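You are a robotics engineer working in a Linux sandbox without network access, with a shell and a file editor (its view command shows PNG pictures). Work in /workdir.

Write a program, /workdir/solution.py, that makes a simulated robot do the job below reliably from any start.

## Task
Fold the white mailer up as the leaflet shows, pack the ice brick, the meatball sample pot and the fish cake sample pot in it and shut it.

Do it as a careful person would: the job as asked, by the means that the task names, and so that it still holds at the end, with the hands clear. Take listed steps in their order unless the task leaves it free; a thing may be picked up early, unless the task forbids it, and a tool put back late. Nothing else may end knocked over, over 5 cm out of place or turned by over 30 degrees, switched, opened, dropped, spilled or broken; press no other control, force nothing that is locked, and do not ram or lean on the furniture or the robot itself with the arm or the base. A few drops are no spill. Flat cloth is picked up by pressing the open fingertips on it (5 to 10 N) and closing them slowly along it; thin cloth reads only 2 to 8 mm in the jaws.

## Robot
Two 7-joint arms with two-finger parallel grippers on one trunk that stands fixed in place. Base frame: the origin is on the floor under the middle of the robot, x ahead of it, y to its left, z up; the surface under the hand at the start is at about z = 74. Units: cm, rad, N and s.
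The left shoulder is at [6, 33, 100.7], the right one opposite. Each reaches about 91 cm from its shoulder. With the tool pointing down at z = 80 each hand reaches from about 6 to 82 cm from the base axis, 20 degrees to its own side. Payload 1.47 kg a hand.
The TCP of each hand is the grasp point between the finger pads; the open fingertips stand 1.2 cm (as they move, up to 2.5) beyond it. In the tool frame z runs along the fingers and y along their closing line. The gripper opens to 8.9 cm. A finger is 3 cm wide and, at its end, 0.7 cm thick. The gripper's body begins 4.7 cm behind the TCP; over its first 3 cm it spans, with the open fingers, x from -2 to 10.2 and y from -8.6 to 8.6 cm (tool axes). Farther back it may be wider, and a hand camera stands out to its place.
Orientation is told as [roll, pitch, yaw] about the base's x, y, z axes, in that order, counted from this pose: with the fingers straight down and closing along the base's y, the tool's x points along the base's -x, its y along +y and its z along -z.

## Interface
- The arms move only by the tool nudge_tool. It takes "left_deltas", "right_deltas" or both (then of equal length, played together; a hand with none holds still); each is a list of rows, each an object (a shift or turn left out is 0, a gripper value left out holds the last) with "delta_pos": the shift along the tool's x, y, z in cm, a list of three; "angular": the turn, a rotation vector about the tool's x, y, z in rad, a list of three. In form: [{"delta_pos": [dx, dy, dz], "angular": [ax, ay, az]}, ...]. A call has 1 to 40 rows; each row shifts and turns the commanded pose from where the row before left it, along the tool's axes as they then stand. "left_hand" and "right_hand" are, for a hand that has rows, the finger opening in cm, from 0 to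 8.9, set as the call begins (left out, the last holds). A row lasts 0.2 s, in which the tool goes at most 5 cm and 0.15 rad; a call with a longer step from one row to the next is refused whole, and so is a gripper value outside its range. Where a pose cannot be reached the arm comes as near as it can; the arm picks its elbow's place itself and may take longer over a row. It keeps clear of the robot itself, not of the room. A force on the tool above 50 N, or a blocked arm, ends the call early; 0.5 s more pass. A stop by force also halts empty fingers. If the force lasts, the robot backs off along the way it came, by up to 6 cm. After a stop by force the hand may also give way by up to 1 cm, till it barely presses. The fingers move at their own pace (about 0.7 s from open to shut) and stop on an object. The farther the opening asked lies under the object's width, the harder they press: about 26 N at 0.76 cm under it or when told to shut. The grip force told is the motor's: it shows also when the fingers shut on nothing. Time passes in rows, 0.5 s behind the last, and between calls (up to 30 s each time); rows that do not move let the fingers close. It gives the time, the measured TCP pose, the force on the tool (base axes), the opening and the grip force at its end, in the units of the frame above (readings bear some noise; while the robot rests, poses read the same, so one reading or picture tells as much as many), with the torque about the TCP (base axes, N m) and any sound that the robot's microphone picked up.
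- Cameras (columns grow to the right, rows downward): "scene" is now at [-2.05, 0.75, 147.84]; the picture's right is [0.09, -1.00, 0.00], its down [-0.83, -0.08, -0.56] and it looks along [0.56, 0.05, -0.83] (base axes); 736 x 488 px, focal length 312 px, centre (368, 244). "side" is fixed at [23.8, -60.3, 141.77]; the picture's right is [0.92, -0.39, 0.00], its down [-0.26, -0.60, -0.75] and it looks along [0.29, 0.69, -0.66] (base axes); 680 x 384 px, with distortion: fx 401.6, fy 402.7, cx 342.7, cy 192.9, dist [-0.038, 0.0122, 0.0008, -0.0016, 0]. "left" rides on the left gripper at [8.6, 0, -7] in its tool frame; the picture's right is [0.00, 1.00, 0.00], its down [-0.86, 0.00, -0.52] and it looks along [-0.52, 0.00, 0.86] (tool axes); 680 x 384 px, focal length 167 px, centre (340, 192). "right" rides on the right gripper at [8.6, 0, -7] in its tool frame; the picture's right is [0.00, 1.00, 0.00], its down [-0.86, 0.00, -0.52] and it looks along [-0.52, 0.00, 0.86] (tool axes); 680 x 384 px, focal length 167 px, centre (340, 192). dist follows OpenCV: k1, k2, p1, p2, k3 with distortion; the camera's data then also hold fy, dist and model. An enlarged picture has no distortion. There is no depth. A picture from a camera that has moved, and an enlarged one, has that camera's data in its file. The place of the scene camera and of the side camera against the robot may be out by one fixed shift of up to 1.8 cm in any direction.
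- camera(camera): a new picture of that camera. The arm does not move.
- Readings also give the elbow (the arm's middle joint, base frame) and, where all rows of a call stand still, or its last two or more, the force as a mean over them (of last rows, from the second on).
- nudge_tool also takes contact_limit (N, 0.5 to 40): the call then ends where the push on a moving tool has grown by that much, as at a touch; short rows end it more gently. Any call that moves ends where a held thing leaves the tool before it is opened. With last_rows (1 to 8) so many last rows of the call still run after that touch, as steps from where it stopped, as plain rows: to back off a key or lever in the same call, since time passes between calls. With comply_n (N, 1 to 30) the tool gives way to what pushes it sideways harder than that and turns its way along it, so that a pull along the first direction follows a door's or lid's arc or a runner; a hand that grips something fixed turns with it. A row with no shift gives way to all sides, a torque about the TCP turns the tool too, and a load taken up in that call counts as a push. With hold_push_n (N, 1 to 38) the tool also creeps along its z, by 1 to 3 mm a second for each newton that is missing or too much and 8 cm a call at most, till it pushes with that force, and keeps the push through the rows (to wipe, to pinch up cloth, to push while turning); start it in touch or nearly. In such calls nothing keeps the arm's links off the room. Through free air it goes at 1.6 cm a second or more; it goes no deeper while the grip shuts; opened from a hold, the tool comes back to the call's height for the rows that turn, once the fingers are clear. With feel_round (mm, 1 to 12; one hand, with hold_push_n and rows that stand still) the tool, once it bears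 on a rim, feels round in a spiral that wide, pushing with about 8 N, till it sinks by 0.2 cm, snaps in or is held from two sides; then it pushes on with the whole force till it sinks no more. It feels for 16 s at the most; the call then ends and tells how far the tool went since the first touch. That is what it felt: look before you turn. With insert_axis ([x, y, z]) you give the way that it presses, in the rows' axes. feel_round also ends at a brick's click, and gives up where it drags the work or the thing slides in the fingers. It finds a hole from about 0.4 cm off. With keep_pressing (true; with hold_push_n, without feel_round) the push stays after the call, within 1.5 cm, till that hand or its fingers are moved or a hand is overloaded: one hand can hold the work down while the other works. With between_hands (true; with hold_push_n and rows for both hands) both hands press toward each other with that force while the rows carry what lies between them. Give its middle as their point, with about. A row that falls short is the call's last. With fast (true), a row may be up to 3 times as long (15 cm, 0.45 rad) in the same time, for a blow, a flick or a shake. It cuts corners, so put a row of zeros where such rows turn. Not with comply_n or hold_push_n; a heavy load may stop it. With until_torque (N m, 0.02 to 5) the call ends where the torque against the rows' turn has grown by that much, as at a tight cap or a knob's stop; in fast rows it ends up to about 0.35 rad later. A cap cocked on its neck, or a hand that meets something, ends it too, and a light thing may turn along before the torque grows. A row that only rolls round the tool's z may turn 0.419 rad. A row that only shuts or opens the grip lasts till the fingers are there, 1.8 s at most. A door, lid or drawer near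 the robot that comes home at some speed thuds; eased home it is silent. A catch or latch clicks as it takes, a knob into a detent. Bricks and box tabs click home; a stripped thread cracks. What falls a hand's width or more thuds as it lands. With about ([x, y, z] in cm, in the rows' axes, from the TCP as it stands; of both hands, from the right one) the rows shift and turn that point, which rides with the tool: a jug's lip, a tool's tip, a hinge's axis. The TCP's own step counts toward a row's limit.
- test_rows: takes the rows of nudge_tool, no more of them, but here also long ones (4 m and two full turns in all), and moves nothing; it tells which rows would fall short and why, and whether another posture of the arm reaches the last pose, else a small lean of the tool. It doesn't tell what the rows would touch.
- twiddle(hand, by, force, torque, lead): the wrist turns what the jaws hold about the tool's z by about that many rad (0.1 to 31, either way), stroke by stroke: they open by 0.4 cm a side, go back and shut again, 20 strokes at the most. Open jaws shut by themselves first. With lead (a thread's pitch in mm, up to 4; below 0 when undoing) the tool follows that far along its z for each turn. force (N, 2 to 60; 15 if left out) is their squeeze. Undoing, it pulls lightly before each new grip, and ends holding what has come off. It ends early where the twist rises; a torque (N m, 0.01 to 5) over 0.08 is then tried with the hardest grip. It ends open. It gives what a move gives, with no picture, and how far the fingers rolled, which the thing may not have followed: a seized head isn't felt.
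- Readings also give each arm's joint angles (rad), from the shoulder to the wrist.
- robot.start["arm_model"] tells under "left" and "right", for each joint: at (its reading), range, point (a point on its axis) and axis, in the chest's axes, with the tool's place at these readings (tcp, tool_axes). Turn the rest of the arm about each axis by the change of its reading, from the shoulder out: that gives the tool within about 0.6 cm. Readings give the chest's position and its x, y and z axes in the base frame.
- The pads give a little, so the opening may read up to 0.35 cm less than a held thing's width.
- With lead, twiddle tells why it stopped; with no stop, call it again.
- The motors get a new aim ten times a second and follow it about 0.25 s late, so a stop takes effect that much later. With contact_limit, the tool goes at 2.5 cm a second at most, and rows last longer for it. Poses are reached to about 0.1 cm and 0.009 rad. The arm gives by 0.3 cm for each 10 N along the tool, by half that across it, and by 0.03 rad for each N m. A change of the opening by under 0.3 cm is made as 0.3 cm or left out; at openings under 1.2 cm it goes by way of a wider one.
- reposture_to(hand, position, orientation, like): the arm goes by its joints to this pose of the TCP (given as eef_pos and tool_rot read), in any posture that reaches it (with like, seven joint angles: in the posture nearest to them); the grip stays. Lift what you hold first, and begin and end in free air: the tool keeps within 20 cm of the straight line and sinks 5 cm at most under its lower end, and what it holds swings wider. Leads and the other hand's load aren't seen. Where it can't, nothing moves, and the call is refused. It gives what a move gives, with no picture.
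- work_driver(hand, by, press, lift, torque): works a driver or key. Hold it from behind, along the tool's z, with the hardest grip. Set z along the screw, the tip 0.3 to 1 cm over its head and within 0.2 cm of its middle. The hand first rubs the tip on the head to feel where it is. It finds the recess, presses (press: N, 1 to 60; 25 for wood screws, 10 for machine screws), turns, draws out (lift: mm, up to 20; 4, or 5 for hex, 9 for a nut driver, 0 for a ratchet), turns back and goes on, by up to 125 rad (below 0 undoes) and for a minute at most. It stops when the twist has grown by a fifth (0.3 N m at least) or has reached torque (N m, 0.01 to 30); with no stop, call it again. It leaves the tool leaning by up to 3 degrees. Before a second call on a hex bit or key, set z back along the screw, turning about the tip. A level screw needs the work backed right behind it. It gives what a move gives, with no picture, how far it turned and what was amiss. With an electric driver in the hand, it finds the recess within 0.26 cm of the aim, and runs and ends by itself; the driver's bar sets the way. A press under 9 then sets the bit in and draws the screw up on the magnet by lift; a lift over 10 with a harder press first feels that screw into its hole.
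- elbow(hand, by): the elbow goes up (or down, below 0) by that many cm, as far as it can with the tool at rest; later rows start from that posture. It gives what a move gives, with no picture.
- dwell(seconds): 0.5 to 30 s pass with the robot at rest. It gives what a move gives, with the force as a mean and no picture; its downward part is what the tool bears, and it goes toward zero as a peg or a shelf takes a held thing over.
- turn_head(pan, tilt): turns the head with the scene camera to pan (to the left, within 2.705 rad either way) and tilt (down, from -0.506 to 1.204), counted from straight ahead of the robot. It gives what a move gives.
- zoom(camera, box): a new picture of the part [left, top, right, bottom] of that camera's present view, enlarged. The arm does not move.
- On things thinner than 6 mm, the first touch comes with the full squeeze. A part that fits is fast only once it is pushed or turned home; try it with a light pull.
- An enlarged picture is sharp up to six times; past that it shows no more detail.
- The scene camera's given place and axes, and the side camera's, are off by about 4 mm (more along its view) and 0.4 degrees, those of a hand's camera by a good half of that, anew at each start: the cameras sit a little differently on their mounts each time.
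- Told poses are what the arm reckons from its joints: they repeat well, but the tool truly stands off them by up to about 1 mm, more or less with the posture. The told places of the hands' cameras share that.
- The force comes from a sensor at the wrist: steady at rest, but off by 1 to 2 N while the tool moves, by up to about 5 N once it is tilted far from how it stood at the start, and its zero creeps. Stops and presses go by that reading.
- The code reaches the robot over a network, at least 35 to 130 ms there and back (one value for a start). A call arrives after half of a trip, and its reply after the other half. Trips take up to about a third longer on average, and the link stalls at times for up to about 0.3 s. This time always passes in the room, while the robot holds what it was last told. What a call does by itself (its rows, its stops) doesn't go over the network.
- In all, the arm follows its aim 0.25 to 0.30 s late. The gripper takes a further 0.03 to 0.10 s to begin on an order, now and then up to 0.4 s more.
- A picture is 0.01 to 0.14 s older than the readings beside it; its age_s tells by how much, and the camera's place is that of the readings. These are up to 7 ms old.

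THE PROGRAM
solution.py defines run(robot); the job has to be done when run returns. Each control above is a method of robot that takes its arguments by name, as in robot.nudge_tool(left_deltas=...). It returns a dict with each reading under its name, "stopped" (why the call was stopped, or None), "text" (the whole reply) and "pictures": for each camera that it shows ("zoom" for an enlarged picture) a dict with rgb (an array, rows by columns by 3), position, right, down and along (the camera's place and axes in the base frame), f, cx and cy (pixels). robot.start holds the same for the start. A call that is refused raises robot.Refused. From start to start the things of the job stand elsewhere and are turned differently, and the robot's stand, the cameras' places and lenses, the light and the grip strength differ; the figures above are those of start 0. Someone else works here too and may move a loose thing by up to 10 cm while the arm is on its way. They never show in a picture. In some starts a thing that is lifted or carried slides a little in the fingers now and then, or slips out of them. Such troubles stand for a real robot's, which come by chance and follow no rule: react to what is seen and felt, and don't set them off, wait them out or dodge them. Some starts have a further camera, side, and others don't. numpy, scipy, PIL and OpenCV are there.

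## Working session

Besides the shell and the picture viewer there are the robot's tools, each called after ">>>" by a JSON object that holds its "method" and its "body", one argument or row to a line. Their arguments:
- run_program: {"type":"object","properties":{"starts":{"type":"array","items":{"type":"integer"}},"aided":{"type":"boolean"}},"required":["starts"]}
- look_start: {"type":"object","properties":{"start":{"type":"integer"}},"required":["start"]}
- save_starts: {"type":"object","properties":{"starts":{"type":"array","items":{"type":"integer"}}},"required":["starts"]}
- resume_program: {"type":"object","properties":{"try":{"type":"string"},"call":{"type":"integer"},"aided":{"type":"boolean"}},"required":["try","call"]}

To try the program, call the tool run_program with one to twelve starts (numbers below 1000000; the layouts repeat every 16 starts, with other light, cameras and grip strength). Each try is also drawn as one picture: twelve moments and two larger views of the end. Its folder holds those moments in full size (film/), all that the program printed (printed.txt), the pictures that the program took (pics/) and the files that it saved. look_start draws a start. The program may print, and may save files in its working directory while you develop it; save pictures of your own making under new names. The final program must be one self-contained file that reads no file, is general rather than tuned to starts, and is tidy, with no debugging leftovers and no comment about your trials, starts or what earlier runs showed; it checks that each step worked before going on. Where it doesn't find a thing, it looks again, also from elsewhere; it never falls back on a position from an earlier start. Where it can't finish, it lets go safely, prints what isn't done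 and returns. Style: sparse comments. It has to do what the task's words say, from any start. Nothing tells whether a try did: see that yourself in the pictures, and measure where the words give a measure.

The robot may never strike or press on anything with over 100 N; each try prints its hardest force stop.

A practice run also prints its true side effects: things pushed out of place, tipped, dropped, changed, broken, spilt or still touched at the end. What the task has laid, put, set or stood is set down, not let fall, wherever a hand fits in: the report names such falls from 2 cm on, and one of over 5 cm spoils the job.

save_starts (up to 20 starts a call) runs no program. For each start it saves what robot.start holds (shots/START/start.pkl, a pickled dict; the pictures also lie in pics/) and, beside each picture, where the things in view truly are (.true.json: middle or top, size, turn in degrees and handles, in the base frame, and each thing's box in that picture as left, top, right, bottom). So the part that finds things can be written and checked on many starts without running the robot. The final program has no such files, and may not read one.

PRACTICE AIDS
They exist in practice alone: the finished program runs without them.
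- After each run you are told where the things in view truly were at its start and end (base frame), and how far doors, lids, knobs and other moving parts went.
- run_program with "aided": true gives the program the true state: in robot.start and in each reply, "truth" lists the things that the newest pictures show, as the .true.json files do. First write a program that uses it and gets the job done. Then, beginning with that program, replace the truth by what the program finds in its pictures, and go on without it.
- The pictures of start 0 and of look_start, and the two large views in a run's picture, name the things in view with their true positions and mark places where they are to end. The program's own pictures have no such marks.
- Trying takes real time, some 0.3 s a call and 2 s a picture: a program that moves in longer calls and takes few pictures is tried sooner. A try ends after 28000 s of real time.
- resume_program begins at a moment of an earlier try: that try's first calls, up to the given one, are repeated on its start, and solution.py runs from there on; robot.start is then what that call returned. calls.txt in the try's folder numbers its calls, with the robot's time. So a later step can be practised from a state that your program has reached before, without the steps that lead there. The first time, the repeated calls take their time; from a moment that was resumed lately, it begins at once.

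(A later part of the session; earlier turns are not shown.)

>>> {"method": "run_program", "body": {
  "starts": [6000,6001,6002,6003,6004,6005,6006,6007,6008,6009,6010,6011]
}}

```text
start 6000: the program ran to its end; ended at 848 s after 487 calls; force stops 0; side effects: none; picture: runs/102_start6000/film.png
truly, at the start (base frame, cm): white mailer middle [52.0, 7.2, 74.1], turned 99.0 degrees; ice brick middle [47.2, -28.3, 75.0], turned 64.0 degrees; white mailer inside top [51.6, 7.1, 74.3], turned 99.0 degrees; meatball sample pot middle [39.6, 48.1, 75.1], turned -134.0 degrees; fish cake sample pot middle [42.9, 34.2, 75.1], turned 141.0 degrees; white mailer left back ear middle [46.2, -5.1, 74.1], turned to 0.0 degrees (shut 90.0, open 0.0); white mailer left outer wall middle [53.9, -4.7, 74.1], turned to -0.0 degrees (shut 90.0, open 0.0); white mailer back wall middle [44.3, 6.0, 74.1], turned to -0.0 degrees (shut 90.0, open 0.0); white mailer left lid wing middle [38.2, -5.2, 74.1], turned to 0.0 degrees (shut 90.0, open 0.0); white mailer left wall top middle [54.3, -7.6, 74.1], turned to -0.0 degrees (shut 90.0, open 0.0); white mailer lid middle [36.8, 4.8, 74.1], turned to -0.0 degrees (shut 90.0, open 0.0); white mailer left inner wall middle [54.7, -10.5, 74.1], turned to -0.0 degrees (shut 90.0, open 0.0); white mailer left front ear middle [61.3, -2.8, 74.1], turned to -0.0 degrees (shut 90.0, open 0.0); white mailer front wall middle [59.7, 8.3, 74.1], turned to 0.0 degrees (shut 90.0, open 0.0); white mailer tuck flap middle [29.6, 3.7, 74.1], turned to -0.0 degrees (shut 90.0, open 0.0); white mailer right back ear middle [42.8, 17.1, 74.1], turned to 0.0 degrees (shut 90.0, open 0.0)
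truly, at the end (base frame, cm): white mailer middle [46.2, -0.1, 74.1], turned 88.0 degrees; ice brick middle [45.5, -4.3, 75.3], turned 88.0 degrees; white mailer inside top [45.8, -0.1, 74.3], turned 88.0 degrees; meatball sample pot middle [43.6, 2.0, 75.4], turned -152.0 degrees; fish cake sample pot middle [47.7, 4.0, 75.4], turned 138.0 degrees; white mailer left wall top middle [45.8, -9.1, 79.4], turned to 94.7 degrees (shut 90.0, open 0.0); white mailer right wall top middle [46.6, 8.9, 79.5], turned to 88.4 degrees (shut 90.0, open 0.0); white mailer left outer wall middle [45.8, -9.5, 76.8], turned to 89.5 degrees (shut 90.0, open 0.0); white mailer left back ear middle [43.0, -9.0, 76.6], turned to 89.5 degrees (shut 90.0, open 0.0); white mailer right back ear middle [43.7, 9.0, 76.6], turned to 89.4 degrees (shut 90.0, open 0.0); white mailer right outer wall middle [46.6, 9.2, 76.8], turned to 89.5 degrees (shut 90.0, open 0.0); white mailer left inner wall middle [45.8, -8.7, 76.8], turned to 84.5 degrees (shut 90.0, open 0.0); white mailer right inner wall middle [46.5, 8.5, 76.9], turned to 90.8 degrees (shut 90.0, open 0.0); white mailer left lid wing middle [45.8, -8.0, 77.3], turned to 98.3 degrees (shut 90.0, open 0.0); white mailer right lid wing middle [46.5, 7.9, 77.3], turned to 94.5 degrees (shut 90.0, open 0.0); white mailer left front ear middle [48.8, -9.2, 76.7], turned to 89.4 degrees (shut 90.0, open 0.0)
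truly, parts that move: white mailer left back ear turns from 90 (shut) to 0 (open) degrees: 0 at the start, -23.9 to 157.7 on the way, 89.5 at the end; white mailer left outer wall turns from 90 (shut) to 0 (open) degrees: -0 at the start, -0 to 90.5 on the way, 89.5 at the end; white mailer back wall turns from 90 (shut) to 0 (open) degrees: -0 at the start, -0 to 146.4 on the way, 91.4 at the end; white mailer left lid wing turns from 90 (shut) to 0 (open) degrees: 0 at the start, -0.7 to 165.2 on the way, 98.3 at the end; white mailer left wall top turns from 90 (shut) to 0 (open) degrees: -0 at the start, -0 to 99.1 on the way, 94.7 at the end; white mailer lid turns from 90 (shut) to 0 (open) degrees: -0 at the start, -0.6 to 91.2 on the way, 91.2 at the end; white mailer left inner wall turns from 90 (shut) to 0 (open) degrees: -0 at the start, -0 to 108.8 on the way, 84.5 at the end; white mailer left front ear turns from 90 (shut) to 0 (open) degrees: -0 at the start, -0.1 to 155 on the way, 89.4 at the end
The mailer is folded, packed and shut.

start 6001: the program ran to its end; ended at 885 s after 499 calls; force stops 0; side effects: none; picture: runs/102_start6001/film.png
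truly, at the start (base frame, cm): white mailer middle [64.6, 7.7, 74.1], turned 136.0 degrees; ice brick middle [64.8, -22.5, 75.0], turned 145.0 degrees; white mailer inside top [64.3, 7.4, 74.3], turned 136.0 degrees; meatball sample pot middle [61.4, 36.9, 75.1], turned 132.0 degrees; fish cake sample pot middle [57.6, 28.7, 75.1], turned 109.0 degrees; white mailer tuck flap middle [48.8, -8.7, 74.1], turned to -0.0 degrees (shut 90.0, open 0.0); white mailer lid middle [53.9, -3.4, 74.1], turned to -0.0 degrees (shut 90.0, open 0.0); white mailer left lid wing middle [61.1, -10.5, 74.1], turned to 0.0 degrees (shut 90.0, open 0.0); white mailer back wall middle [59.2, 2.1, 74.1], turned to -0.0 degrees (shut 90.0, open 0.0); white mailer right lid wing middle [46.6, 3.5, 74.1], turned to 0.0 degrees (shut 90.0, open 0.0); white mailer left back ear middle [67.4, -5.6, 74.1], turned to 0.0 degrees (shut 90.0, open 0.0); white mailer right back ear middle [51.2, 10.0, 74.1], turned to 0.0 degrees (shut 90.0, open 0.0); white mailer left outer wall middle [73.2, -0.6, 74.1], turned to -0.0 degrees (shut 90.0, open 0.0); white mailer left wall top middle [75.4, -2.7, 74.1], turned to -0.0 degrees (shut 90.0, open 0.0); white mailer left inner wall middle [77.5, -4.7, 74.1], turned to 0.0 degrees (shut 90.0, open 0.0); white mailer right outer wall middle [56.0, 16.0, 74.1], turned to -0.0 degrees (shut 90.0, open 0.0)
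truly, at the end (base frame, cm): white mailer middle [52.5, 0.0, 74.1], turned 90.0 degrees; ice brick middle [52.0, -4.2, 75.3], turned 90.0 degrees; white mailer inside top [52.1, 0.0, 74.3], turned 90.0 degrees; meatball sample pot middle [50.1, 1.9, 75.4], turned 100.0 degrees; fish cake sample pot middle [54.1, 4.2, 75.4], turned 110.0 degrees; white mailer right wall top middle [52.6, 9.0, 79.5], turned to 88.6 degrees (shut 90.0, open 0.0); white mailer left wall top middle [52.5, -9.0, 79.4], turned to 94.5 degrees (shut 90.0, open 0.0); white mailer right back ear middle [49.7, 9.0, 76.6], turned to 89.4 degrees (shut 90.0, open 0.0); white mailer left back ear middle [49.7, -9.0, 76.6], turned to 89.5 degrees (shut 90.0, open 0.0); white mailer right outer wall middle [52.6, 9.3, 76.8], turned to 89.5 degrees (shut 90.0, open 0.0); white mailer left outer wall middle [52.5, -9.4, 76.8], turned to 89.5 degrees (shut 90.0, open 0.0); white mailer right inner wall middle [52.6, 8.6, 76.9], turned to 90.6 degrees (shut 90.0, open 0.0); white mailer right lid wing middle [52.5, 8.1, 77.3], turned to 91.7 degrees (shut 90.0, open 0.0); white mailer left inner wall middle [52.5, -8.7, 76.8], turned to 84.7 degrees (shut 90.0, open 0.0); white mailer left lid wing middle [52.5, -8.1, 77.3], turned to 95.0 degrees (shut 90.0, open 0.0); white mailer right front ear middle [55.5, 9.0, 76.7], turned to 89.4 degrees (shut 90.0, open 0.0)
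truly, parts that move: white mailer tuck flap turns from 90 (shut) to 0 (open) degrees: -0 at the start, -0 to 125.3 on the way, 88.3 at the end; white mailer lid turns from 90 (shut) to 0 (open) degrees: -0 at the start, -0.5 to 91.2 on the way, 91.2 at the end; white mailer left lid wing turns from 90 (shut) to 0 (open) degrees: 0 at the start, -0.6 to 159.8 on the way, 95 at the end; white mailer back wall turns from 90 (shut) to 0 (open) degrees: -0 at the start, -0.1 to 145.7 on the way, 91.4 at the end; white mailer right lid wing turns from 90 (shut) to 0 (open) degrees: 0 at the start, 0 to 154.5 on the way, 91.7 at the end; white mailer left back ear turns from 90 (shut) to 0 (open) degrees: 0 at the start, -22 to 159.7 on the way, 89.5 at the end; white mailer right back ear turns from 90 (shut) to 0 (open) degrees: 0 at the start, -22 to 159.6 on the way, 89.4 at the end; white mailer left outer wall turns from 90 (shut) to 0 (open) degrees: -0 at the start, -0 to 90.5 on the way, 89.5 at the end
The mailer is folded, packed and shut.

start 6002: the program ran to its end; ended at 864 s after 499 calls; force stops 0; side effects: none; picture: runs/102_start6002/film.png
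truly, at the start (base frame, cm): white mailer middle [58.2, 0.5, 74.1], turned -33.0 degrees; ice brick middle [46.6, -21.0, 75.0], turned -139.0 degrees; white mailer inside top [58.5, 0.8, 74.3], turned -33.0 degrees; meatball sample pot middle [57.6, 32.4, 75.1], turned 135.0 degrees; fish cake sample pot middle [39.6, 27.7, 75.1], turned -141.0 degrees; white mailer front wall middle [54.0, -6.0, 74.1], turned to 0.0 degrees (shut 90.0, open 0.0); white mailer left front ear middle [44.7, 0.2, 74.1], turned to -0.0 degrees (shut 90.0, open 0.0); white mailer right front ear middle [63.4, -12.1, 74.1], turned to -0.0 degrees (shut 90.0, open 0.0); white mailer left inner wall middle [43.3, 10.3, 74.1], turned to -0.0 degrees (shut 90.0, open 0.0); white mailer left wall top middle [45.7, 8.7, 74.1], turned to -0.0 degrees (shut 90.0, open 0.0); white mailer left outer wall middle [48.2, 7.1, 74.1], turned to -0.0 degrees (shut 90.0, open 0.0); white mailer left back ear middle [53.1, 13.0, 74.1], turned to 0.0 degrees (shut 90.0, open 0.0); white mailer left lid wing middle [58.3, 19.0, 74.1], turned to 0.0 degrees (shut 90.0, open 0.0); white mailer right outer wall middle [68.3, -6.1, 74.1], turned to -0.0 degrees (shut 90.0, open 0.0); white mailer right wall top middle [70.8, -7.8, 74.1], turned to -0.0 degrees (shut 90.0, open 0.0); white mailer back wall middle [62.6, 7.0, 74.1], turned to -0.0 degrees (shut 90.0, open 0.0)
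truly, at the end (base frame, cm): white mailer middle [46.2, 0.4, 74.1], turned 90.0 degrees; ice brick middle [45.5, -3.8, 75.3], turned -90.0 degrees; white mailer inside top [45.8, 0.4, 74.3], turned 90.0 degrees; meatball sample pot middle [43.5, 2.3, 75.4], turned 165.0 degrees; fish cake sample pot middle [47.5, 4.5, 75.4], turned -140.0 degrees; white mailer right wall top middle [46.2, 9.5, 79.5], turned to 89.0 degrees (shut 90.0, open 0.0); white mailer left wall top middle [46.2, -8.6, 79.5], turned to 89.1 degrees (shut 90.0, open 0.0); white mailer right back ear middle [43.4, 9.4, 76.6], turned to 89.4 degrees (shut 90.0, open 0.0); white mailer right outer wall middle [46.2, 9.8, 76.8], turned to 89.5 degrees (shut 90.0, open 0.0); white mailer right inner wall middle [46.2, 9.1, 76.9], turned to 90.2 degrees (shut 90.0, open 0.0); white mailer left back ear middle [43.4, -8.6, 76.6], turned to 89.4 degrees (shut 90.0, open 0.0); white mailer right lid wing middle [46.2, 8.5, 77.3], turned to 93.9 degrees (shut 90.0, open 0.0); white mailer left outer wall middle [46.2, -8.9, 76.8], turned to 89.5 degrees (shut 90.0, open 0.0); white mailer right front ear middle [49.2, 9.4, 76.7], turned to 89.4 degrees (shut 90.0, open 0.0); white mailer left inner wall middle [46.2, -8.2, 76.9], turned to 90.1 degrees (shut 90.0, open 0.0); white mailer left lid wing middle [46.2, -7.6, 77.3], turned to 96.4 degrees (shut 90.0, open 0.0)
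truly, parts that move: white mailer front wall turns from 90 (shut) to 0 (open) degrees: 0 at the start, 0 to 133.4 on the way, 89 at the end; white mailer left front ear turns from 90 (shut) to 0 (open) degrees: -0 at the start, -0 to 157.3 on the way, 89.4 at the end; white mailer right front ear turns from 90 (shut) to 0 (open) degrees: -0 at the start, -0.3 to 154.7 on the way, 89.4 at the end; white mailer left inner wall turns from 90 (shut) to 0 (open) degrees: -0 at the start, -0 to 108.8 on the way, 90.1 at the end; white mailer left wall top turns from 90 (shut) to 0 (open) degrees: -0 at the start, -0 to 99.1 on the way, 89.1 at the end; white mailer left outer wall turns from 90 (shut) to 0 (open) degrees: -0 at the start, -0 to 90.5 on the way, 89.5 at the end; white mailer left back ear turns from 90 (shut) to 0 (open) degrees: 0 at the start, -24.9 to 156.2 on the way, 89.4 at the end; white mailer left lid wing turns from 90 (shut) to 0 (open) degrees: 0 at the start, -0.9 to 162.2 on the way, 96.4 at the end
The mailer is folded, packed and shut.

start 6003: the program ran to its end; ended at 886 s after 514 calls; force stops 0; side effects: none; picture: runs/102_start6003/film.png
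truly, at the start (base frame, cm): white mailer middle [38.8, -4.6, 74.1], turned -67.0 degrees; ice brick middle [39.5, -27.9, 75.0], turned -95.0 degrees; white mailer inside top [39.2, -4.5, 74.3], turned -67.0 degrees; meatball sample pot middle [60.1, 22.6, 75.1], turned -88.0 degrees; fish cake sample pot middle [47.7, 18.6, 75.1], turned -61.0 degrees; white mailer right outer wall middle [43.6, -15.7, 74.1], turned to -0.0 degrees (shut 90.0, open 0.0); white mailer right wall top middle [44.7, -18.4, 74.1], turned to -0.0 degrees (shut 90.0, open 0.0); white mailer right back ear middle [50.3, -11.9, 74.1], turned to 0.0 degrees (shut 90.0, open 0.0); white mailer right inner wall middle [45.9, -21.1, 74.1], turned to 0.0 degrees (shut 90.0, open 0.0); white mailer right front ear middle [36.2, -18.0, 74.1], turned to -0.0 degrees (shut 90.0, open 0.0); white mailer back wall middle [46.0, -1.5, 74.1], turned to -0.0 degrees (shut 90.0, open 0.0); white mailer front wall middle [31.7, -7.7, 74.1], turned to 0.0 degrees (shut 90.0, open 0.0); white mailer right lid wing middle [57.1, -7.8, 74.1], turned to 0.0 degrees (shut 90.0, open 0.0); white mailer left back ear middle [41.4, 8.7, 74.1], turned to 0.0 degrees (shut 90.0, open 0.0); white mailer left lid wing middle [49.1, 10.8, 74.1], turned to 0.0 degrees (shut 90.0, open 0.0); white mailer left inner wall middle [31.8, 11.8, 74.1], turned to -0.0 degrees (shut 90.0, open 0.0)
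truly, at the end (base frame, cm): white mailer middle [44.8, 0.2, 74.1], turned 88.0 degrees; ice brick middle [44.2, -4.1, 75.3], turned -91.0 degrees; white mailer inside top [44.4, 0.2, 74.3], turned 88.0 degrees; meatball sample pot middle [42.2, 2.1, 75.4], turned -76.0 degrees; fish cake sample pot middle [46.3, 4.2, 75.4], turned -64.0 degrees; white mailer right wall top middle [45.1, 9.2, 79.5], turned to 88.0 degrees (shut 90.0, open 0.0); white mailer left wall top middle [44.5, -8.8, 79.4], turned to 92.9 degrees (shut 90.0, open 0.0); white mailer right back ear middle [42.3, 9.3, 76.6], turned to 89.4 degrees (shut 90.0, open 0.0); white mailer right outer wall middle [45.1, 9.5, 76.8], turned to 89.5 degrees (shut 90.0, open 0.0); white mailer left outer wall middle [44.5, -9.2, 76.8], turned to 89.5 degrees (shut 90.0, open 0.0); white mailer left back ear middle [41.7, -8.7, 76.6], turned to 89.4 degrees (shut 90.0, open 0.0); white mailer right inner wall middle [45.1, 8.8, 76.9], turned to 91.2 degrees (shut 90.0, open 0.0); white mailer right lid wing middle [45.0, 8.3, 77.3], turned to 91.9 degrees (shut 90.0, open 0.0); white mailer left inner wall middle [44.6, -8.5, 76.8], turned to 86.3 degrees (shut 90.0, open 0.0); white mailer left lid wing middle [44.5, -7.7, 77.3], turned to 98.6 degrees (shut 90.0, open 0.0); white mailer right front ear middle [48.1, 9.1, 76.7], turned to 89.4 degrees (shut 90.0, open 0.0)
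truly, parts that move: white mailer right outer wall turns from 90 (shut) to 0 (open) degrees: -0 at the start, -0 to 90.5 on the way, 89.5 at the end; white mailer right wall top turns from 90 (shut) to 0 (open) degrees: -0 at the start, -0 to 99.4 on the way, 88 at the end; white mailer right back ear turns from 90 (shut) to 0 (open) degrees: 0 at the start, -25.4 to 158.5 on the way, 89.4 at the end; white mailer right inner wall turns from 90 (shut) to 0 (open) degrees: 0 at the start, 0 to 110.7 on the way, 91.2 at the end; white mailer right front ear turns from 90 (shut) to 0 (open) degrees: -0 at the start, -0.3 to 154.8 on the way, 89.4 at the end; white mailer back wall turns from 90 (shut) to 0 (open) degrees: -0 at the start, -0.1 to 146.9 on the way, 91.4 at the end; white mailer front wall turns from 90 (shut) to 0 (open) degrees: 0 at the start, 0 to 132.9 on the way, 89 at the end; white mailer right lid wing turns from 90 (shut) to 0 (open) degrees: 0 at the start, 0 to 158.5 on the way, 91.9 at the end
The mailer is folded, packed and shut.

start 6004: the program ran to its end; ended at 845 s after 501 calls; force stops 0; side effects: none; picture: runs/102_start6004/film.png
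truly, at the start (base frame, cm): white mailer middle [61.9, -8.2, 74.1], turned 18.0 degrees; ice brick middle [64.0, -40.8, 75.0], turned -60.0 degrees; white mailer inside top [61.7, -7.8, 74.3], turned 18.0 degrees; meatball sample pot middle [71.8, 21.1, 75.1], turned -156.0 degrees; fish cake sample pot middle [54.9, 36.0, 75.1], turned -102.0 degrees; white mailer left front ear middle [53.6, -19.0, 74.1], turned to -0.0 degrees (shut 90.0, open 0.0); white mailer left wall top middle [47.6, -12.9, 74.1], turned to -0.0 degrees (shut 90.0, open 0.0); white mailer left outer wall middle [50.5, -12.0, 74.1], turned to -0.0 degrees (shut 90.0, open 0.0); white mailer left inner wall middle [44.9, -13.8, 74.1], turned to -0.0 degrees (shut 90.0, open 0.0); white mailer front wall middle [64.3, -15.6, 74.1], turned to 0.0 degrees (shut 90.0, open 0.0); white mailer left back ear middle [48.8, -4.4, 74.1], turned to 0.0 degrees (shut 90.0, open 0.0); white mailer back wall middle [59.4, -0.8, 74.1], turned to -0.0 degrees (shut 90.0, open 0.0); white mailer right front ear middle [74.9, -12.0, 74.1], turned to -0.0 degrees (shut 90.0, open 0.0); white mailer left lid wing middle [47.4, 3.4, 74.1], turned to 0.0 degrees (shut 90.0, open 0.0); white mailer right outer wall middle [73.3, -4.5, 74.1], turned to -0.0 degrees (shut 90.0, open 0.0); white mailer tuck flap middle [54.8, 13.4, 74.1], turned to -0.0 degrees (shut 90.0, open 0.0)
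truly, at the end (base frame, cm): white mailer middle [54.2, -0.4, 74.1], turned 88.0 degrees; ice brick middle [53.6, -4.7, 75.3], turned -92.0 degrees; white mailer inside top [53.8, -0.3, 74.3], turned 88.0 degrees; meatball sample pot middle [51.6, 1.5, 75.4], turned -128.0 degrees; fish cake sample pot middle [55.7, 3.6, 75.4], turned -104.0 degrees; white mailer left wall top middle [53.8, -9.4, 79.5], turned to 88.5 degrees (shut 90.0, open 0.0); white mailer right wall top middle [54.5, 8.7, 79.5], turned to 88.0 degrees (shut 90.0, open 0.0); white mailer left back ear middle [50.9, -9.2, 76.6], turned to 89.4 degrees (shut 90.0, open 0.0); white mailer left outer wall middle [53.8, -9.7, 76.8], turned to 89.5 degrees (shut 90.0, open 0.0); white mailer right back ear middle [51.7, 8.8, 76.6], turned to 89.4 degrees (shut 90.0, open 0.0); white mailer left inner wall middle [53.8, -9.0, 76.9], turned to 90.7 degrees (shut 90.0, open 0.0); white mailer left lid wing middle [53.8, -8.4, 77.3], turned to 93.8 degrees (shut 90.0, open 0.0); white mailer right outer wall middle [54.5, 9.0, 76.8], turned to 89.5 degrees (shut 90.0, open 0.0); white mailer right inner wall middle [54.5, 8.3, 76.9], turned to 91.3 degrees (shut 90.0, open 0.0); white mailer right lid wing middle [54.5, 7.8, 77.3], turned to 92.0 degrees (shut 90.0, open 0.0); white mailer left front ear middle [56.7, -9.5, 76.7], turned to 89.4 degrees (shut 90.0, open 0.0)
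truly, parts that move: white mailer left front ear turns from 90 (shut) to 0 (open) degrees: -0 at the start, -0 to 152.8 on the way, 89.4 at the end; white mailer left wall top turns from 90 (shut) to 0 (open) degrees: -0 at the start, -0 to 98 on the way, 88.5 at the end; white mailer left outer wall turns from 90 (shut) to 0 (open) degrees: -0 at the start, -0 to 90.5 on the way, 89.5 at the end; white mailer left inner wall turns from 90 (shut) to 0 (open) degrees: -0 at the start, -0 to 108.9 on the way, 90.7 at the end; white mailer front wall turns from 90 (shut) to 0 (open) degrees: 0 at the start, 0 to 127.2 on the way, 89 at the end; white mailer left back ear turns from 90 (shut) to 0 (open) degrees: 0 at the start, -17.7 to 159.4 on the way, 89.4 at the end; white mailer back wall turns from 90 (shut) to 0 (open) degrees: -0 at the start, -0.1 to 144 on the way, 91.4 at the end; white mailer right front ear turns from 90 (shut) to 0 (open) degrees: -0 at the start, -0 to 157.6 on the way, 89.4 at the end
The mailer is folded, packed and shut.

start 6005: the program ran to its end; ended at 857 s after 489 calls; force stops 0; side effects: none; picture: runs/102_start6005/film.png
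truly, at the start (base frame, cm): white mailer middle [43.1, 8.5, 74.1], turned -108.0 degrees; ice brick middle [53.6, -20.0, 75.0], turned -176.0 degrees; white mailer inside top [43.5, 8.4, 74.3], turned -108.0 degrees; meatball sample pot middle [46.5, 38.8, 75.1], turned 41.0 degrees; fish cake sample pot middle [62.6, 31.3, 75.1], turned -63.0 degrees; white mailer right back ear middle [47.0, -4.5, 74.1], turned to 0.0 degrees (shut 90.0, open 0.0); white mailer right wall top middle [38.6, -5.7, 74.1], turned to -0.0 degrees (shut 90.0, open 0.0); white mailer right outer wall middle [39.5, -2.9, 74.1], turned to -0.0 degrees (shut 90.0, open 0.0); white mailer right inner wall middle [37.7, -8.5, 74.1], turned to 0.0 degrees (shut 90.0, open 0.0); white mailer right lid wing middle [54.8, -5.8, 74.1], turned to 0.0 degrees (shut 90.0, open 0.0); white mailer back wall middle [50.6, 6.2, 74.1], turned to -0.0 degrees (shut 90.0, open 0.0); white mailer right front ear middle [32.4, 0.2, 74.1], turned to -0.0 degrees (shut 90.0, open 0.0); white mailer lid middle [57.8, 3.8, 74.1], turned to -0.0 degrees (shut 90.0, open 0.0); white mailer front wall middle [35.7, 10.9, 74.1], turned to 0.0 degrees (shut 90.0, open 0.0); white mailer tuck flap middle [64.8, 1.6, 74.1], turned to -0.0 degrees (shut 90.0, open 0.0); white mailer left front ear middle [39.3, 21.6, 74.1], turned to -0.0 degrees (shut 90.0, open 0.0)
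truly, at the end (base frame, cm): white mailer middle [47.5, 0.7, 74.1], turned 83.0 degrees; ice brick middle [46.6, -3.2, 75.3], turned -97.0 degrees; white mailer inside top [47.1, 0.8, 74.3], turned 83.0 degrees; meatball sample pot middle [45.3, 3.0, 75.4], turned 37.0 degrees; fish cake sample pot middle [49.4, 4.9, 75.4], turned -69.0 degrees; white mailer right wall top middle [48.5, 9.7, 79.5], turned to 90.3 degrees (shut 90.0, open 0.0); white mailer left wall top middle [46.4, -8.2, 79.5], turned to 89.2 degrees (shut 90.0, open 0.0); white mailer right back ear middle [45.7, 10.0, 76.6], turned to 89.4 degrees (shut 90.0, open 0.0); white mailer right outer wall middle [48.5, 10.0, 76.8], turned to 89.5 degrees (shut 90.0, open 0.0); white mailer right inner wall middle [48.5, 9.3, 76.9], turned to 88.9 degrees (shut 90.0, open 0.0); white mailer right lid wing middle [48.4, 8.8, 77.3], turned to 92.6 degrees (shut 90.0, open 0.0); white mailer left outer wall middle [46.4, -8.6, 76.8], turned to 89.5 degrees (shut 90.0, open 0.0); white mailer left back ear middle [43.6, -7.9, 76.6], turned to 89.4 degrees (shut 90.0, open 0.0); white mailer left inner wall middle [46.5, -7.9, 76.9], turned to 90.0 degrees (shut 90.0, open 0.0); white mailer left lid wing middle [46.5, -7.3, 77.3], turned to 93.6 degrees (shut 90.0, open 0.0); white mailer right front ear middle [51.4, 9.3, 76.7], turned to 89.4 degrees (shut 90.0, open 0.0)
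truly, parts that move: white mailer right back ear turns from 90 (shut) to 0 (open) degrees: 0 at the start, -23.9 to 159.9 on the way, 89.4 at the end; white mailer right wall top turns from 90 (shut) to 0 (open) degrees: -0 at the start, -0 to 99.3 on the way, 90.3 at the end; white mailer right outer wall turns from 90 (shut) to 0 (open) degrees: -0 at the start, -0 to 90.5 on the way, 89.5 at the end; white mailer right inner wall turns from 90 (shut) to 0 (open) degrees: 0 at the start, 0 to 108.1 on the way, 88.9 at the end; white mailer right lid wing turns from 90 (shut) to 0 (open) degrees: 0 at the start, 0 to 155.9 on the way, 92.6 at the end; white mailer back wall turns from 90 (shut) to 0 (open) degrees: -0 at the start, -0 to 146.4 on the way, 91.4 at the end; white mailer right front ear turns from 90 (shut) to 0 (open) degrees: -0 at the start, -0 to 155.9 on the way, 89.4 at the end; white mailer lid turns from 90 (shut) to 0 (open) degrees: -0 at the start, -0.5 to 91.2 on the way, 91.2 at the end
The mailer is folded, packed and shut.

start 6006: the program ran to its end; ended at 877 s after 498 calls; force stops 0; side effects: none; picture: runs/102_start6006/film.png
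truly, at the start (base frame, cm): white mailer middle [51.9, 0.0, 74.1], turned 31.0 degrees; ice brick middle [56.1, -29.4, 75.0], turned -104.0 degrees; white mailer inside top [51.7, 0.3, 74.3], turned 31.0 degrees; meatball sample pot middle [57.2, 32.9, 75.1], turned 94.0 degrees; fish cake sample pot middle [60.9, 25.2, 75.1], turned 167.0 degrees; white mailer front wall middle [56.0, -6.7, 74.1], turned to 0.0 degrees (shut 90.0, open 0.0); white mailer left front ear middle [46.3, -12.4, 74.1], turned to -0.0 degrees (shut 90.0, open 0.0); white mailer right front ear middle [65.5, -0.7, 74.1], turned to -0.0 degrees (shut 90.0, open 0.0); white mailer left outer wall middle [41.7, -6.3, 74.1], turned to -0.0 degrees (shut 90.0, open 0.0); white mailer tuck flap middle [40.1, 19.4, 74.1], turned to -0.0 degrees (shut 90.0, open 0.0); white mailer right lid wing middle [52.5, 18.5, 74.1], turned to 0.0 degrees (shut 90.0, open 0.0); white mailer left wall top middle [39.1, -7.8, 74.1], turned to -0.0 degrees (shut 90.0, open 0.0); white mailer lid middle [43.9, 13.2, 74.1], turned to -0.0 degrees (shut 90.0, open 0.0); white mailer left inner wall middle [36.7, -9.4, 74.1], turned to -0.0 degrees (shut 90.0, open 0.0); white mailer right outer wall middle [62.2, 6.2, 74.1], turned to -0.0 degrees (shut 90.0, open 0.0); white mailer right wall top middle [64.7, 7.8, 74.1], turned to -0.0 degrees (shut 90.0, open 0.0)
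truly, at the end (base frame, cm): white mailer middle [46.4, 0.0, 74.1], turned 86.0 degrees; ice brick middle [45.7, -4.1, 75.3], turned -94.0 degrees; white mailer inside top [46.0, 0.0, 74.3], turned 86.0 degrees; meatball sample pot middle [43.8, 2.2, 75.4], turned 149.0 degrees; fish cake sample pot middle [47.9, 4.1, 75.4], turned 163.0 degrees; white mailer left wall top middle [45.8, -9.0, 79.4], turned to 93.1 degrees (shut 90.0, open 0.0); white mailer right wall top middle [47.0, 9.0, 79.5], turned to 87.9 degrees (shut 90.0, open 0.0); white mailer right back ear middle [44.1, 9.2, 76.6], turned to 89.4 degrees (shut 90.0, open 0.0); white mailer left outer wall middle [45.7, -9.3, 76.8], turned to 89.5 degrees (shut 90.0, open 0.0); white mailer left back ear middle [42.9, -8.8, 76.6], turned to 89.4 degrees (shut 90.0, open 0.0); white mailer right outer wall middle [47.0, 9.3, 76.8], turned to 89.5 degrees (shut 90.0, open 0.0); white mailer left inner wall middle [45.8, -8.6, 76.8], turned to 86.1 degrees (shut 90.0, open 0.0); white mailer left lid wing middle [45.8, -8.0, 77.3], turned to 93.7 degrees (shut 90.0, open 0.0); white mailer right inner wall middle [47.0, 8.6, 76.9], turned to 91.3 degrees (shut 90.0, open 0.0); white mailer right lid wing middle [46.9, 8.1, 77.3], turned to 91.8 degrees (shut 90.0, open 0.0); white mailer left front ear middle [48.7, -9.2, 76.7], turned to 89.4 degrees (shut 90.0, open 0.0)
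truly, parts that move: white mailer front wall turns from 90 (shut) to 0 (open) degrees: 0 at the start, 0 to 130 on the way, 89 at the end; white mailer left front ear turns from 90 (shut) to 0 (open) degrees: -0 at the start, -0 to 153.5 on the way, 89.4 at the end; white mailer right front ear turns from 90 (shut) to 0 (open) degrees: -0 at the start, -0.2 to 155.6 on the way, 89.4 at the end; white mailer left outer wall turns from 90 (shut) to 0 (open) degrees: -0 at the start, -0 to 90.5 on the way, 89.5 at the end; white mailer tuck flap turns from 90 (shut) to 0 (open) degrees: -0 at the start, -0 to 126.1 on the way, 88.3 at the end; white mailer right lid wing turns from 90 (shut) to 0 (open) degrees: 0 at the start, 0 to 155.9 on the way, 91.8 at the end; white mailer left wall top turns from 90 (shut) to 0 (open) degrees: -0 at the start, -0 to 99.1 on the way, 93.1 at the end; white mailer lid turns from 90 (shut) to 0 (open) degrees: -0 at the start, -0.4 to 91.2 on the way, 91.2 at the end
The mailer is folded, packed and shut.

start 6007: the program ran to its end; ended at 885 s after 499 calls; force stops 0; side effects: none; picture: runs/102_start6007/film.png
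truly, at the start (base frame, cm): white mailer middle [55.6, 3.2, 74.1], turned -132.0 degrees; ice brick middle [56.5, -18.6, 75.0], turned 49.0 degrees; white mailer inside top [55.9, 2.9, 74.3], turned -132.0 degrees; meatball sample pot middle [38.1, 22.9, 75.1], turned -151.0 degrees; fish cake sample pot middle [46.5, 21.5, 75.1], turned -110.0 degrees; white mailer left front ear middle [57.4, 16.7, 74.1], turned to -0.0 degrees (shut 90.0, open 0.0); white mailer right inner wall middle [43.6, -10.1, 74.1], turned to 0.0 degrees (shut 90.0, open 0.0); white mailer front wall middle [49.8, 8.4, 74.1], turned to 0.0 degrees (shut 90.0, open 0.0); white mailer right wall top middle [45.5, -7.9, 74.1], turned to -0.0 degrees (shut 90.0, open 0.0); white mailer right back ear middle [53.8, -10.3, 74.1], turned to 0.0 degrees (shut 90.0, open 0.0); white mailer right outer wall middle [47.6, -5.7, 74.1], turned to -0.0 degrees (shut 90.0, open 0.0); white mailer left outer wall middle [63.6, 12.1, 74.1], turned to -0.0 degrees (shut 90.0, open 0.0); white mailer right lid wing middle [60.3, -14.7, 74.1], turned to 0.0 degrees (shut 90.0, open 0.0); white mailer left wall top middle [65.6, 14.3, 74.1], turned to -0.0 degrees (shut 90.0, open 0.0); white mailer left inner wall middle [67.6, 16.5, 74.1], turned to -0.0 degrees (shut 90.0, open 0.0); white mailer right front ear middle [42.4, 0.0, 74.1], turned to -0.0 degrees (shut 90.0, open 0.0)
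truly, at the end (base frame, cm): white mailer middle [46.6, -0.2, 74.1], turned 88.0 degrees; ice brick middle [46.0, -4.4, 75.3], turned 87.0 degrees; white mailer inside top [46.2, -0.2, 74.3], turned 88.0 degrees; meatball sample pot middle [44.1, 1.9, 75.4], turned -153.0 degrees; fish cake sample pot middle [48.1, 4.0, 75.4], turned -113.0 degrees; white mailer left wall top middle [46.2, -9.2, 79.5], turned to 87.9 degrees (shut 90.0, open 0.0); white mailer right wall top middle [47.0, 8.8, 79.5], turned to 89.5 degrees (shut 90.0, open 0.0); white mailer left outer wall middle [46.2, -9.5, 76.8], turned to 89.5 degrees (shut 90.0, open 0.0); white mailer left back ear middle [43.4, -9.1, 76.6], turned to 89.4 degrees (shut 90.0, open 0.0); white mailer right back ear middle [44.1, 8.9, 76.6], turned to 89.4 degrees (shut 90.0, open 0.0); white mailer right outer wall middle [47.0, 9.2, 76.8], turned to 89.5 degrees (shut 90.0, open 0.0); white mailer left inner wall middle [46.2, -8.8, 76.9], turned to 91.3 degrees (shut 90.0, open 0.0); white mailer left lid wing middle [46.2, -8.3, 77.3], turned to 92.8 degrees (shut 90.0, open 0.0); white mailer right inner wall middle [47.0, 8.5, 76.9], turned to 89.8 degrees (shut 90.0, open 0.0); white mailer right lid wing middle [46.9, 7.9, 77.3], turned to 92.1 degrees (shut 90.0, open 0.0); white mailer left front ear middle [49.2, -9.3, 76.7], turned to 89.4 degrees (shut 90.0, open 0.0)
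truly, parts that move: white mailer left front ear turns from 90 (shut) to 0 (open) degrees: -0 at the start, -0.2 to 156.2 on the way, 89.4 at the end; white mailer right inner wall turns from 90 (shut) to 0 (open) degrees: 0 at the start, 0 to 108.3 on the way, 89.8 at the end; white mailer front wall turns from 90 (shut) to 0 (open) degrees: 0 at the start, 0 to 131.2 on the way, 89 at the end; white mailer right wall top turns from 90 (shut) to 0 (open) degrees: -0 at the start, -0 to 99.3 on the way, 89.5 at the end; white mailer right back ear turns from 90 (shut) to 0 (open) degrees: 0 at the start, -22.2 to 157.6 on the way, 89.4 at the end; white mailer right outer wall turns from 90 (shut) to 0 (open) degrees: -0 at the start, -0 to 90.5 on the way, 89.5 at the end; white mailer left outer wall turns from 90 (shut) to 0 (open) degrees: -0 at the start, -0 to 90.5 on the way, 89.5 at the end; white mailer right lid wing turns from 90 (shut) to 0 (open) degrees: 0 at the start, 0 to 155.1 on the way, 92.1 at the end
The mailer is folded, packed and shut.

start 6008: the program ran to its end; ended at 847 s after 486 calls; force stops 0; side effects: none; picture: runs/102_start6008/film.png
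truly, at the start (base frame, cm): white mailer middle [51.5, 2.0, 74.1], turned 57.0 degrees; ice brick middle [62.5, -19.9, 75.0], turned -37.0 degrees; white mailer inside top [51.1, 2.2, 74.3], turned 57.0 degrees; meatball sample pot middle [67.3, 25.5, 75.1], turned 176.0 degrees; fish cake sample pot middle [41.1, 28.0, 75.1], turned 156.0 degrees; white mailer left wall top middle [43.4, -10.7, 74.1], turned to -0.0 degrees (shut 90.0, open 0.0); white mailer left inner wall middle [41.9, -13.1, 74.1], turned to 0.0 degrees (shut 90.0, open 0.0); white mailer left outer wall middle [45.0, -8.2, 74.1], turned to -0.0 degrees (shut 90.0, open 0.0); white mailer left front ear middle [51.9, -11.6, 74.1], turned to -0.0 degrees (shut 90.0, open 0.0); white mailer left back ear middle [39.0, -3.4, 74.1], turned to 0.0 degrees (shut 90.0, open 0.0); white mailer front wall middle [58.0, -2.2, 74.1], turned to 0.0 degrees (shut 90.0, open 0.0); white mailer left lid wing middle [33.0, 1.8, 74.1], turned to 0.0 degrees (shut 90.0, open 0.0); white mailer back wall middle [44.9, 6.2, 74.1], turned to -0.0 degrees (shut 90.0, open 0.0); white mailer right lid wing middle [43.8, 18.8, 74.1], turned to 0.0 degrees (shut 90.0, open 0.0); white mailer lid middle [38.4, 10.3, 74.1], turned to -0.0 degrees (shut 90.0, open 0.0); white mailer right back ear middle [51.0, 15.5, 74.1], turned to 0.0 degrees (shut 90.0, open 0.0)
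truly, at the end (base frame, cm): white mailer middle [46.0, 0.2, 74.1], turned 88.0 degrees; ice brick middle [45.2, -4.1, 75.3], turned -91.0 degrees; white mailer inside top [45.6, 0.2, 74.3], turned 88.0 degrees; meatball sample pot middle [43.4, 2.1, 75.4], turned -156.0 degrees; fish cake sample pot middle [47.4, 4.3, 75.4], turned 153.0 degrees; white mailer right wall top middle [46.3, 9.2, 79.5], turned to 88.4 degrees (shut 90.0, open 0.0); white mailer left wall top middle [45.7, -8.8, 79.4], turned to 92.7 degrees (shut 90.0, open 0.0); white mailer right back ear middle [43.4, 9.3, 76.6], turned to 89.4 degrees (shut 90.0, open 0.0); white mailer right outer wall middle [46.3, 9.5, 76.8], turned to 89.5 degrees (shut 90.0, open 0.0); white mailer left outer wall middle [45.7, -9.2, 76.8], turned to 89.5 degrees (shut 90.0, open 0.0); white mailer left back ear middle [42.8, -8.7, 76.6], turned to 89.5 degrees (shut 90.0, open 0.0); white mailer right inner wall middle [46.3, 8.8, 76.9], turned to 90.8 degrees (shut 90.0, open 0.0); white mailer right lid wing middle [46.2, 8.3, 77.3], turned to 92.4 degrees (shut 90.0, open 0.0); white mailer left inner wall middle [45.7, -8.4, 76.8], turned to 86.5 degrees (shut 90.0, open 0.0); white mailer left lid wing middle [45.7, -7.8, 77.3], turned to 97.0 degrees (shut 90.0, open 0.0); white mailer right front ear middle [49.3, 9.1, 76.7], turned to 89.4 degrees (shut 90.0, open 0.0)
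truly, parts that move: white mailer left wall top turns from 90 (shut) to 0 (open) degrees: -0 at the start, -0 to 99 on the way, 92.7 at the end; white mailer left inner wall turns from 90 (shut) to 0 (open) degrees: 0 at the start, 0 to 99 on the way, 86.5 at the end; white mailer left outer wall turns from 90 (shut) to 0 (open) degrees: -0 at the start, -0 to 90.6 on the way, 89.5 at the end; white mailer left front ear turns from 90 (shut) to 0 (open) degrees: -0 at the start, -0 to 157.2 on the way, 89.4 at the end; white mailer left back ear turns from 90 (shut) to 0 (open) degrees: 0 at the start, -25 to 161.2 on the way, 89.5 at the end; white mailer front wall turns from 90 (shut) to 0 (open) degrees: 0 at the start, 0 to 132.6 on the way, 89 at the end; white mailer left lid wing turns from 90 (shut) to 0 (open) degrees: 0 at the start, -0.1 to 163.1 on the way, 97 at the end; white mailer back wall turns from 90 (shut) to 0 (open) degrees: -0 at the start, -0 to 146.8 on the way, 91.4 at the end
The mailer is folded, packed and shut.

start 6009: the program ran to its end; ended at 861 s after 507 calls; force stops 0; side effects: none; picture: runs/102_start6009/film.png
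truly, at the start (base frame, cm): white mailer middle [45.7, -10.3, 74.1], turned 106.0 degrees; ice brick middle [35.5, -33.3, 75.0], turned 116.0 degrees; white mailer inside top [45.3, -10.4, 74.3], turned 106.0 degrees; meatball sample pot middle [50.5, 14.8, 75.1], turned -77.0 degrees; fish cake sample pot middle [35.1, 17.3, 75.1], turned -105.0 degrees; white mailer right inner wall middle [40.9, 6.9, 74.1], turned to 0.0 degrees (shut 90.0, open 0.0); white mailer right wall top middle [41.7, 4.1, 74.1], turned to -0.0 degrees (shut 90.0, open 0.0); white mailer right outer wall middle [42.5, 1.2, 74.1], turned to -0.0 degrees (shut 90.0, open 0.0); white mailer right front ear middle [50.1, 2.5, 74.1], turned to -0.0 degrees (shut 90.0, open 0.0); white mailer right back ear middle [35.3, -1.6, 74.1], turned to 0.0 degrees (shut 90.0, open 0.0); white mailer left back ear middle [41.3, -23.2, 74.1], turned to 0.0 degrees (shut 90.0, open 0.0); white mailer left lid wing middle [33.5, -24.2, 74.1], turned to 0.0 degrees (shut 90.0, open 0.0); white mailer left outer wall middle [48.9, -21.9, 74.1], turned to -0.0 degrees (shut 90.0, open 0.0); white mailer left wall top middle [49.7, -24.8, 74.1], turned to -0.0 degrees (shut 90.0, open 0.0); white mailer left inner wall middle [50.5, -27.6, 74.1], turned to -0.0 degrees (shut 90.0, open 0.0); white mailer back wall middle [38.2, -12.4, 74.1], turned to -0.0 degrees (shut 90.0, open 0.0)
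truly, at the end (base frame, cm): white mailer middle [44.8, -0.1, 74.1], turned 89.0 degrees; ice brick middle [44.4, -4.3, 75.3], turned 89.0 degrees; white mailer inside top [44.4, -0.1, 74.3], turned 89.0 degrees; meatball sample pot middle [42.4, 1.8, 75.4], turned -108.0 degrees; fish cake sample pot middle [46.3, 4.1, 75.4], turned -105.0 degrees; white mailer left wall top middle [44.7, -9.2, 79.4], turned to 94.8 degrees (shut 90.0, open 0.0); white mailer right wall top middle [45.0, 8.9, 79.5], turned to 89.6 degrees (shut 90.0, open 0.0); white mailer left outer wall middle [44.7, -9.5, 76.8], turned to 89.5 degrees (shut 90.0, open 0.0); white mailer left back ear middle [41.8, -9.1, 76.6], turned to 89.5 degrees (shut 90.0, open 0.0); white mailer right back ear middle [42.1, 8.9, 76.6], turned to 89.4 degrees (shut 90.0, open 0.0); white mailer right outer wall middle [45.0, 9.2, 76.8], turned to 89.5 degrees (shut 90.0, open 0.0); white mailer left inner wall middle [44.7, -8.8, 76.8], turned to 84.4 degrees (shut 90.0, open 0.0); white mailer left lid wing middle [44.7, -8.1, 77.3], turned to 96.7 degrees (shut 90.0, open 0.0); white mailer right inner wall middle [45.0, 8.5, 76.9], turned to 89.6 degrees (shut 90.0, open 0.0); white mailer right lid wing middle [44.9, 7.9, 77.3], turned to 95.2 degrees (shut 90.0, open 0.0); white mailer left front ear middle [47.7, -9.2, 76.7], turned to 89.4 degrees (shut 90.0, open 0.0)
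truly, parts that move: white mailer right inner wall turns from 90 (shut) to 0 (open) degrees: 0 at the start, 0 to 108.4 on the way, 89.6 at the end; white mailer right wall top turns from 90 (shut) to 0 (open) degrees: -0 at the start, -0 to 99.2 on the way, 89.6 at the end; white mailer right outer wall turns from 90 (shut) to 0 (open) degrees: -0 at the start, -0 to 90.5 on the way, 89.5 at the end; white mailer right front ear turns from 90 (shut) to 0 (open) degrees: -0 at the start, -0.1 to 155.6 on the way, 89.4 at the end; white mailer right back ear turns from 90 (shut) to 0 (open) degrees: 0 at the start, -27.7 to 160.1 on the way, 89.4 at the end; white mailer left back ear turns from 90 (shut) to 0 (open) degrees: 0 at the start, -27.7 to 158.4 on the way, 89.5 at the end; white mailer left lid wing turns from 90 (shut) to 0 (open) degrees: 0 at the start, -0.6 to 162.5 on the way, 96.7 at the end; white mailer left outer wall turns from 90 (shut) to 0 (open) degrees: -0 at the start, -0 to 90.5 on the way, 89.5 at the end
The mailer is folded, packed and shut.

start 6010: the program ran to its end; ended at 888 s after 511 calls; force stops 0; side effects: none; picture: runs/102_start6010/film.png
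truly, at the start (base frame, cm): white mailer middle [40.2, -2.8, 74.1], turned -133.0 degrees; ice brick middle [35.3, -23.4, 75.0], turned -9.0 degrees; white mailer inside top [40.5, -3.1, 74.3], turned -133.0 degrees; meatball sample pot middle [44.2, 28.1, 75.1], turned 123.0 degrees; fish cake sample pot middle [36.1, 31.9, 75.1], turned 161.0 degrees; white mailer left front ear middle [42.3, 10.6, 74.1], turned to -0.0 degrees (shut 90.0, open 0.0); white mailer left inner wall middle [52.5, 10.2, 74.1], turned to -0.0 degrees (shut 90.0, open 0.0); white mailer left wall top middle [50.5, 8.1, 74.1], turned to -0.0 degrees (shut 90.0, open 0.0); white mailer left outer wall middle [48.4, 5.9, 74.1], turned to -0.0 degrees (shut 90.0, open 0.0); white mailer back wall middle [45.9, -8.2, 74.1], turned to -0.0 degrees (shut 90.0, open 0.0); white mailer lid middle [51.5, -13.4, 74.1], turned to -0.0 degrees (shut 90.0, open 0.0); white mailer right back ear middle [38.2, -16.3, 74.1], turned to 0.0 degrees (shut 90.0, open 0.0); white mailer right lid wing middle [44.6, -20.8, 74.1], turned to 0.0 degrees (shut 90.0, open 0.0); white mailer front wall middle [34.6, 2.5, 74.1], turned to 0.0 degrees (shut 90.0, open 0.0); white mailer right outer wall middle [32.0, -11.6, 74.1], turned to -0.0 degrees (shut 90.0, open 0.0); white mailer left back ear middle [53.5, 0.1, 74.1], turned to 0.0 degrees (shut 90.0, open 0.0)
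truly, at the end (base frame, cm): white mailer middle [45.7, 0.0, 74.1], turned 90.0 degrees; ice brick middle [45.3, -4.3, 75.3], turned -89.0 degrees; white mailer inside top [45.3, 0.0, 74.3], turned 90.0 degrees; meatball sample pot middle [43.2, 1.8, 75.4], turned 124.0 degrees; fish cake sample pot middle [47.2, 4.1, 75.4], turned 161.0 degrees; white mailer right wall top middle [45.6, 9.0, 79.5], turned to 88.1 degrees (shut 90.0, open 0.0); white mailer left wall top middle [45.8, -9.0, 79.5], turned to 89.5 degrees (shut 90.0, open 0.0); white mailer left back ear middle [42.9, -9.1, 76.6], turned to 89.4 degrees (shut 90.0, open 0.0); white mailer right back ear middle [42.8, 9.0, 76.6], turned to 89.4 degrees (shut 90.0, open 0.0); white mailer left outer wall middle [45.8, -9.4, 76.8], turned to 89.5 degrees (shut 90.0, open 0.0); white mailer right outer wall middle [45.6, 9.3, 76.8], turned to 89.5 degrees (shut 90.0, open 0.0); white mailer right inner wall middle [45.6, 8.6, 76.9], turned to 91.2 degrees (shut 90.0, open 0.0); white mailer left inner wall middle [45.8, -8.7, 76.9], turned to 89.7 degrees (shut 90.0, open 0.0); white mailer right lid wing middle [45.6, 8.1, 77.3], turned to 93.1 degrees (shut 90.0, open 0.0); white mailer left lid wing middle [45.7, -8.1, 77.3], turned to 94.7 degrees (shut 90.0, open 0.0); white mailer right front ear middle [48.6, 9.0, 76.7], turned to 89.4 degrees (shut 90.0, open 0.0)
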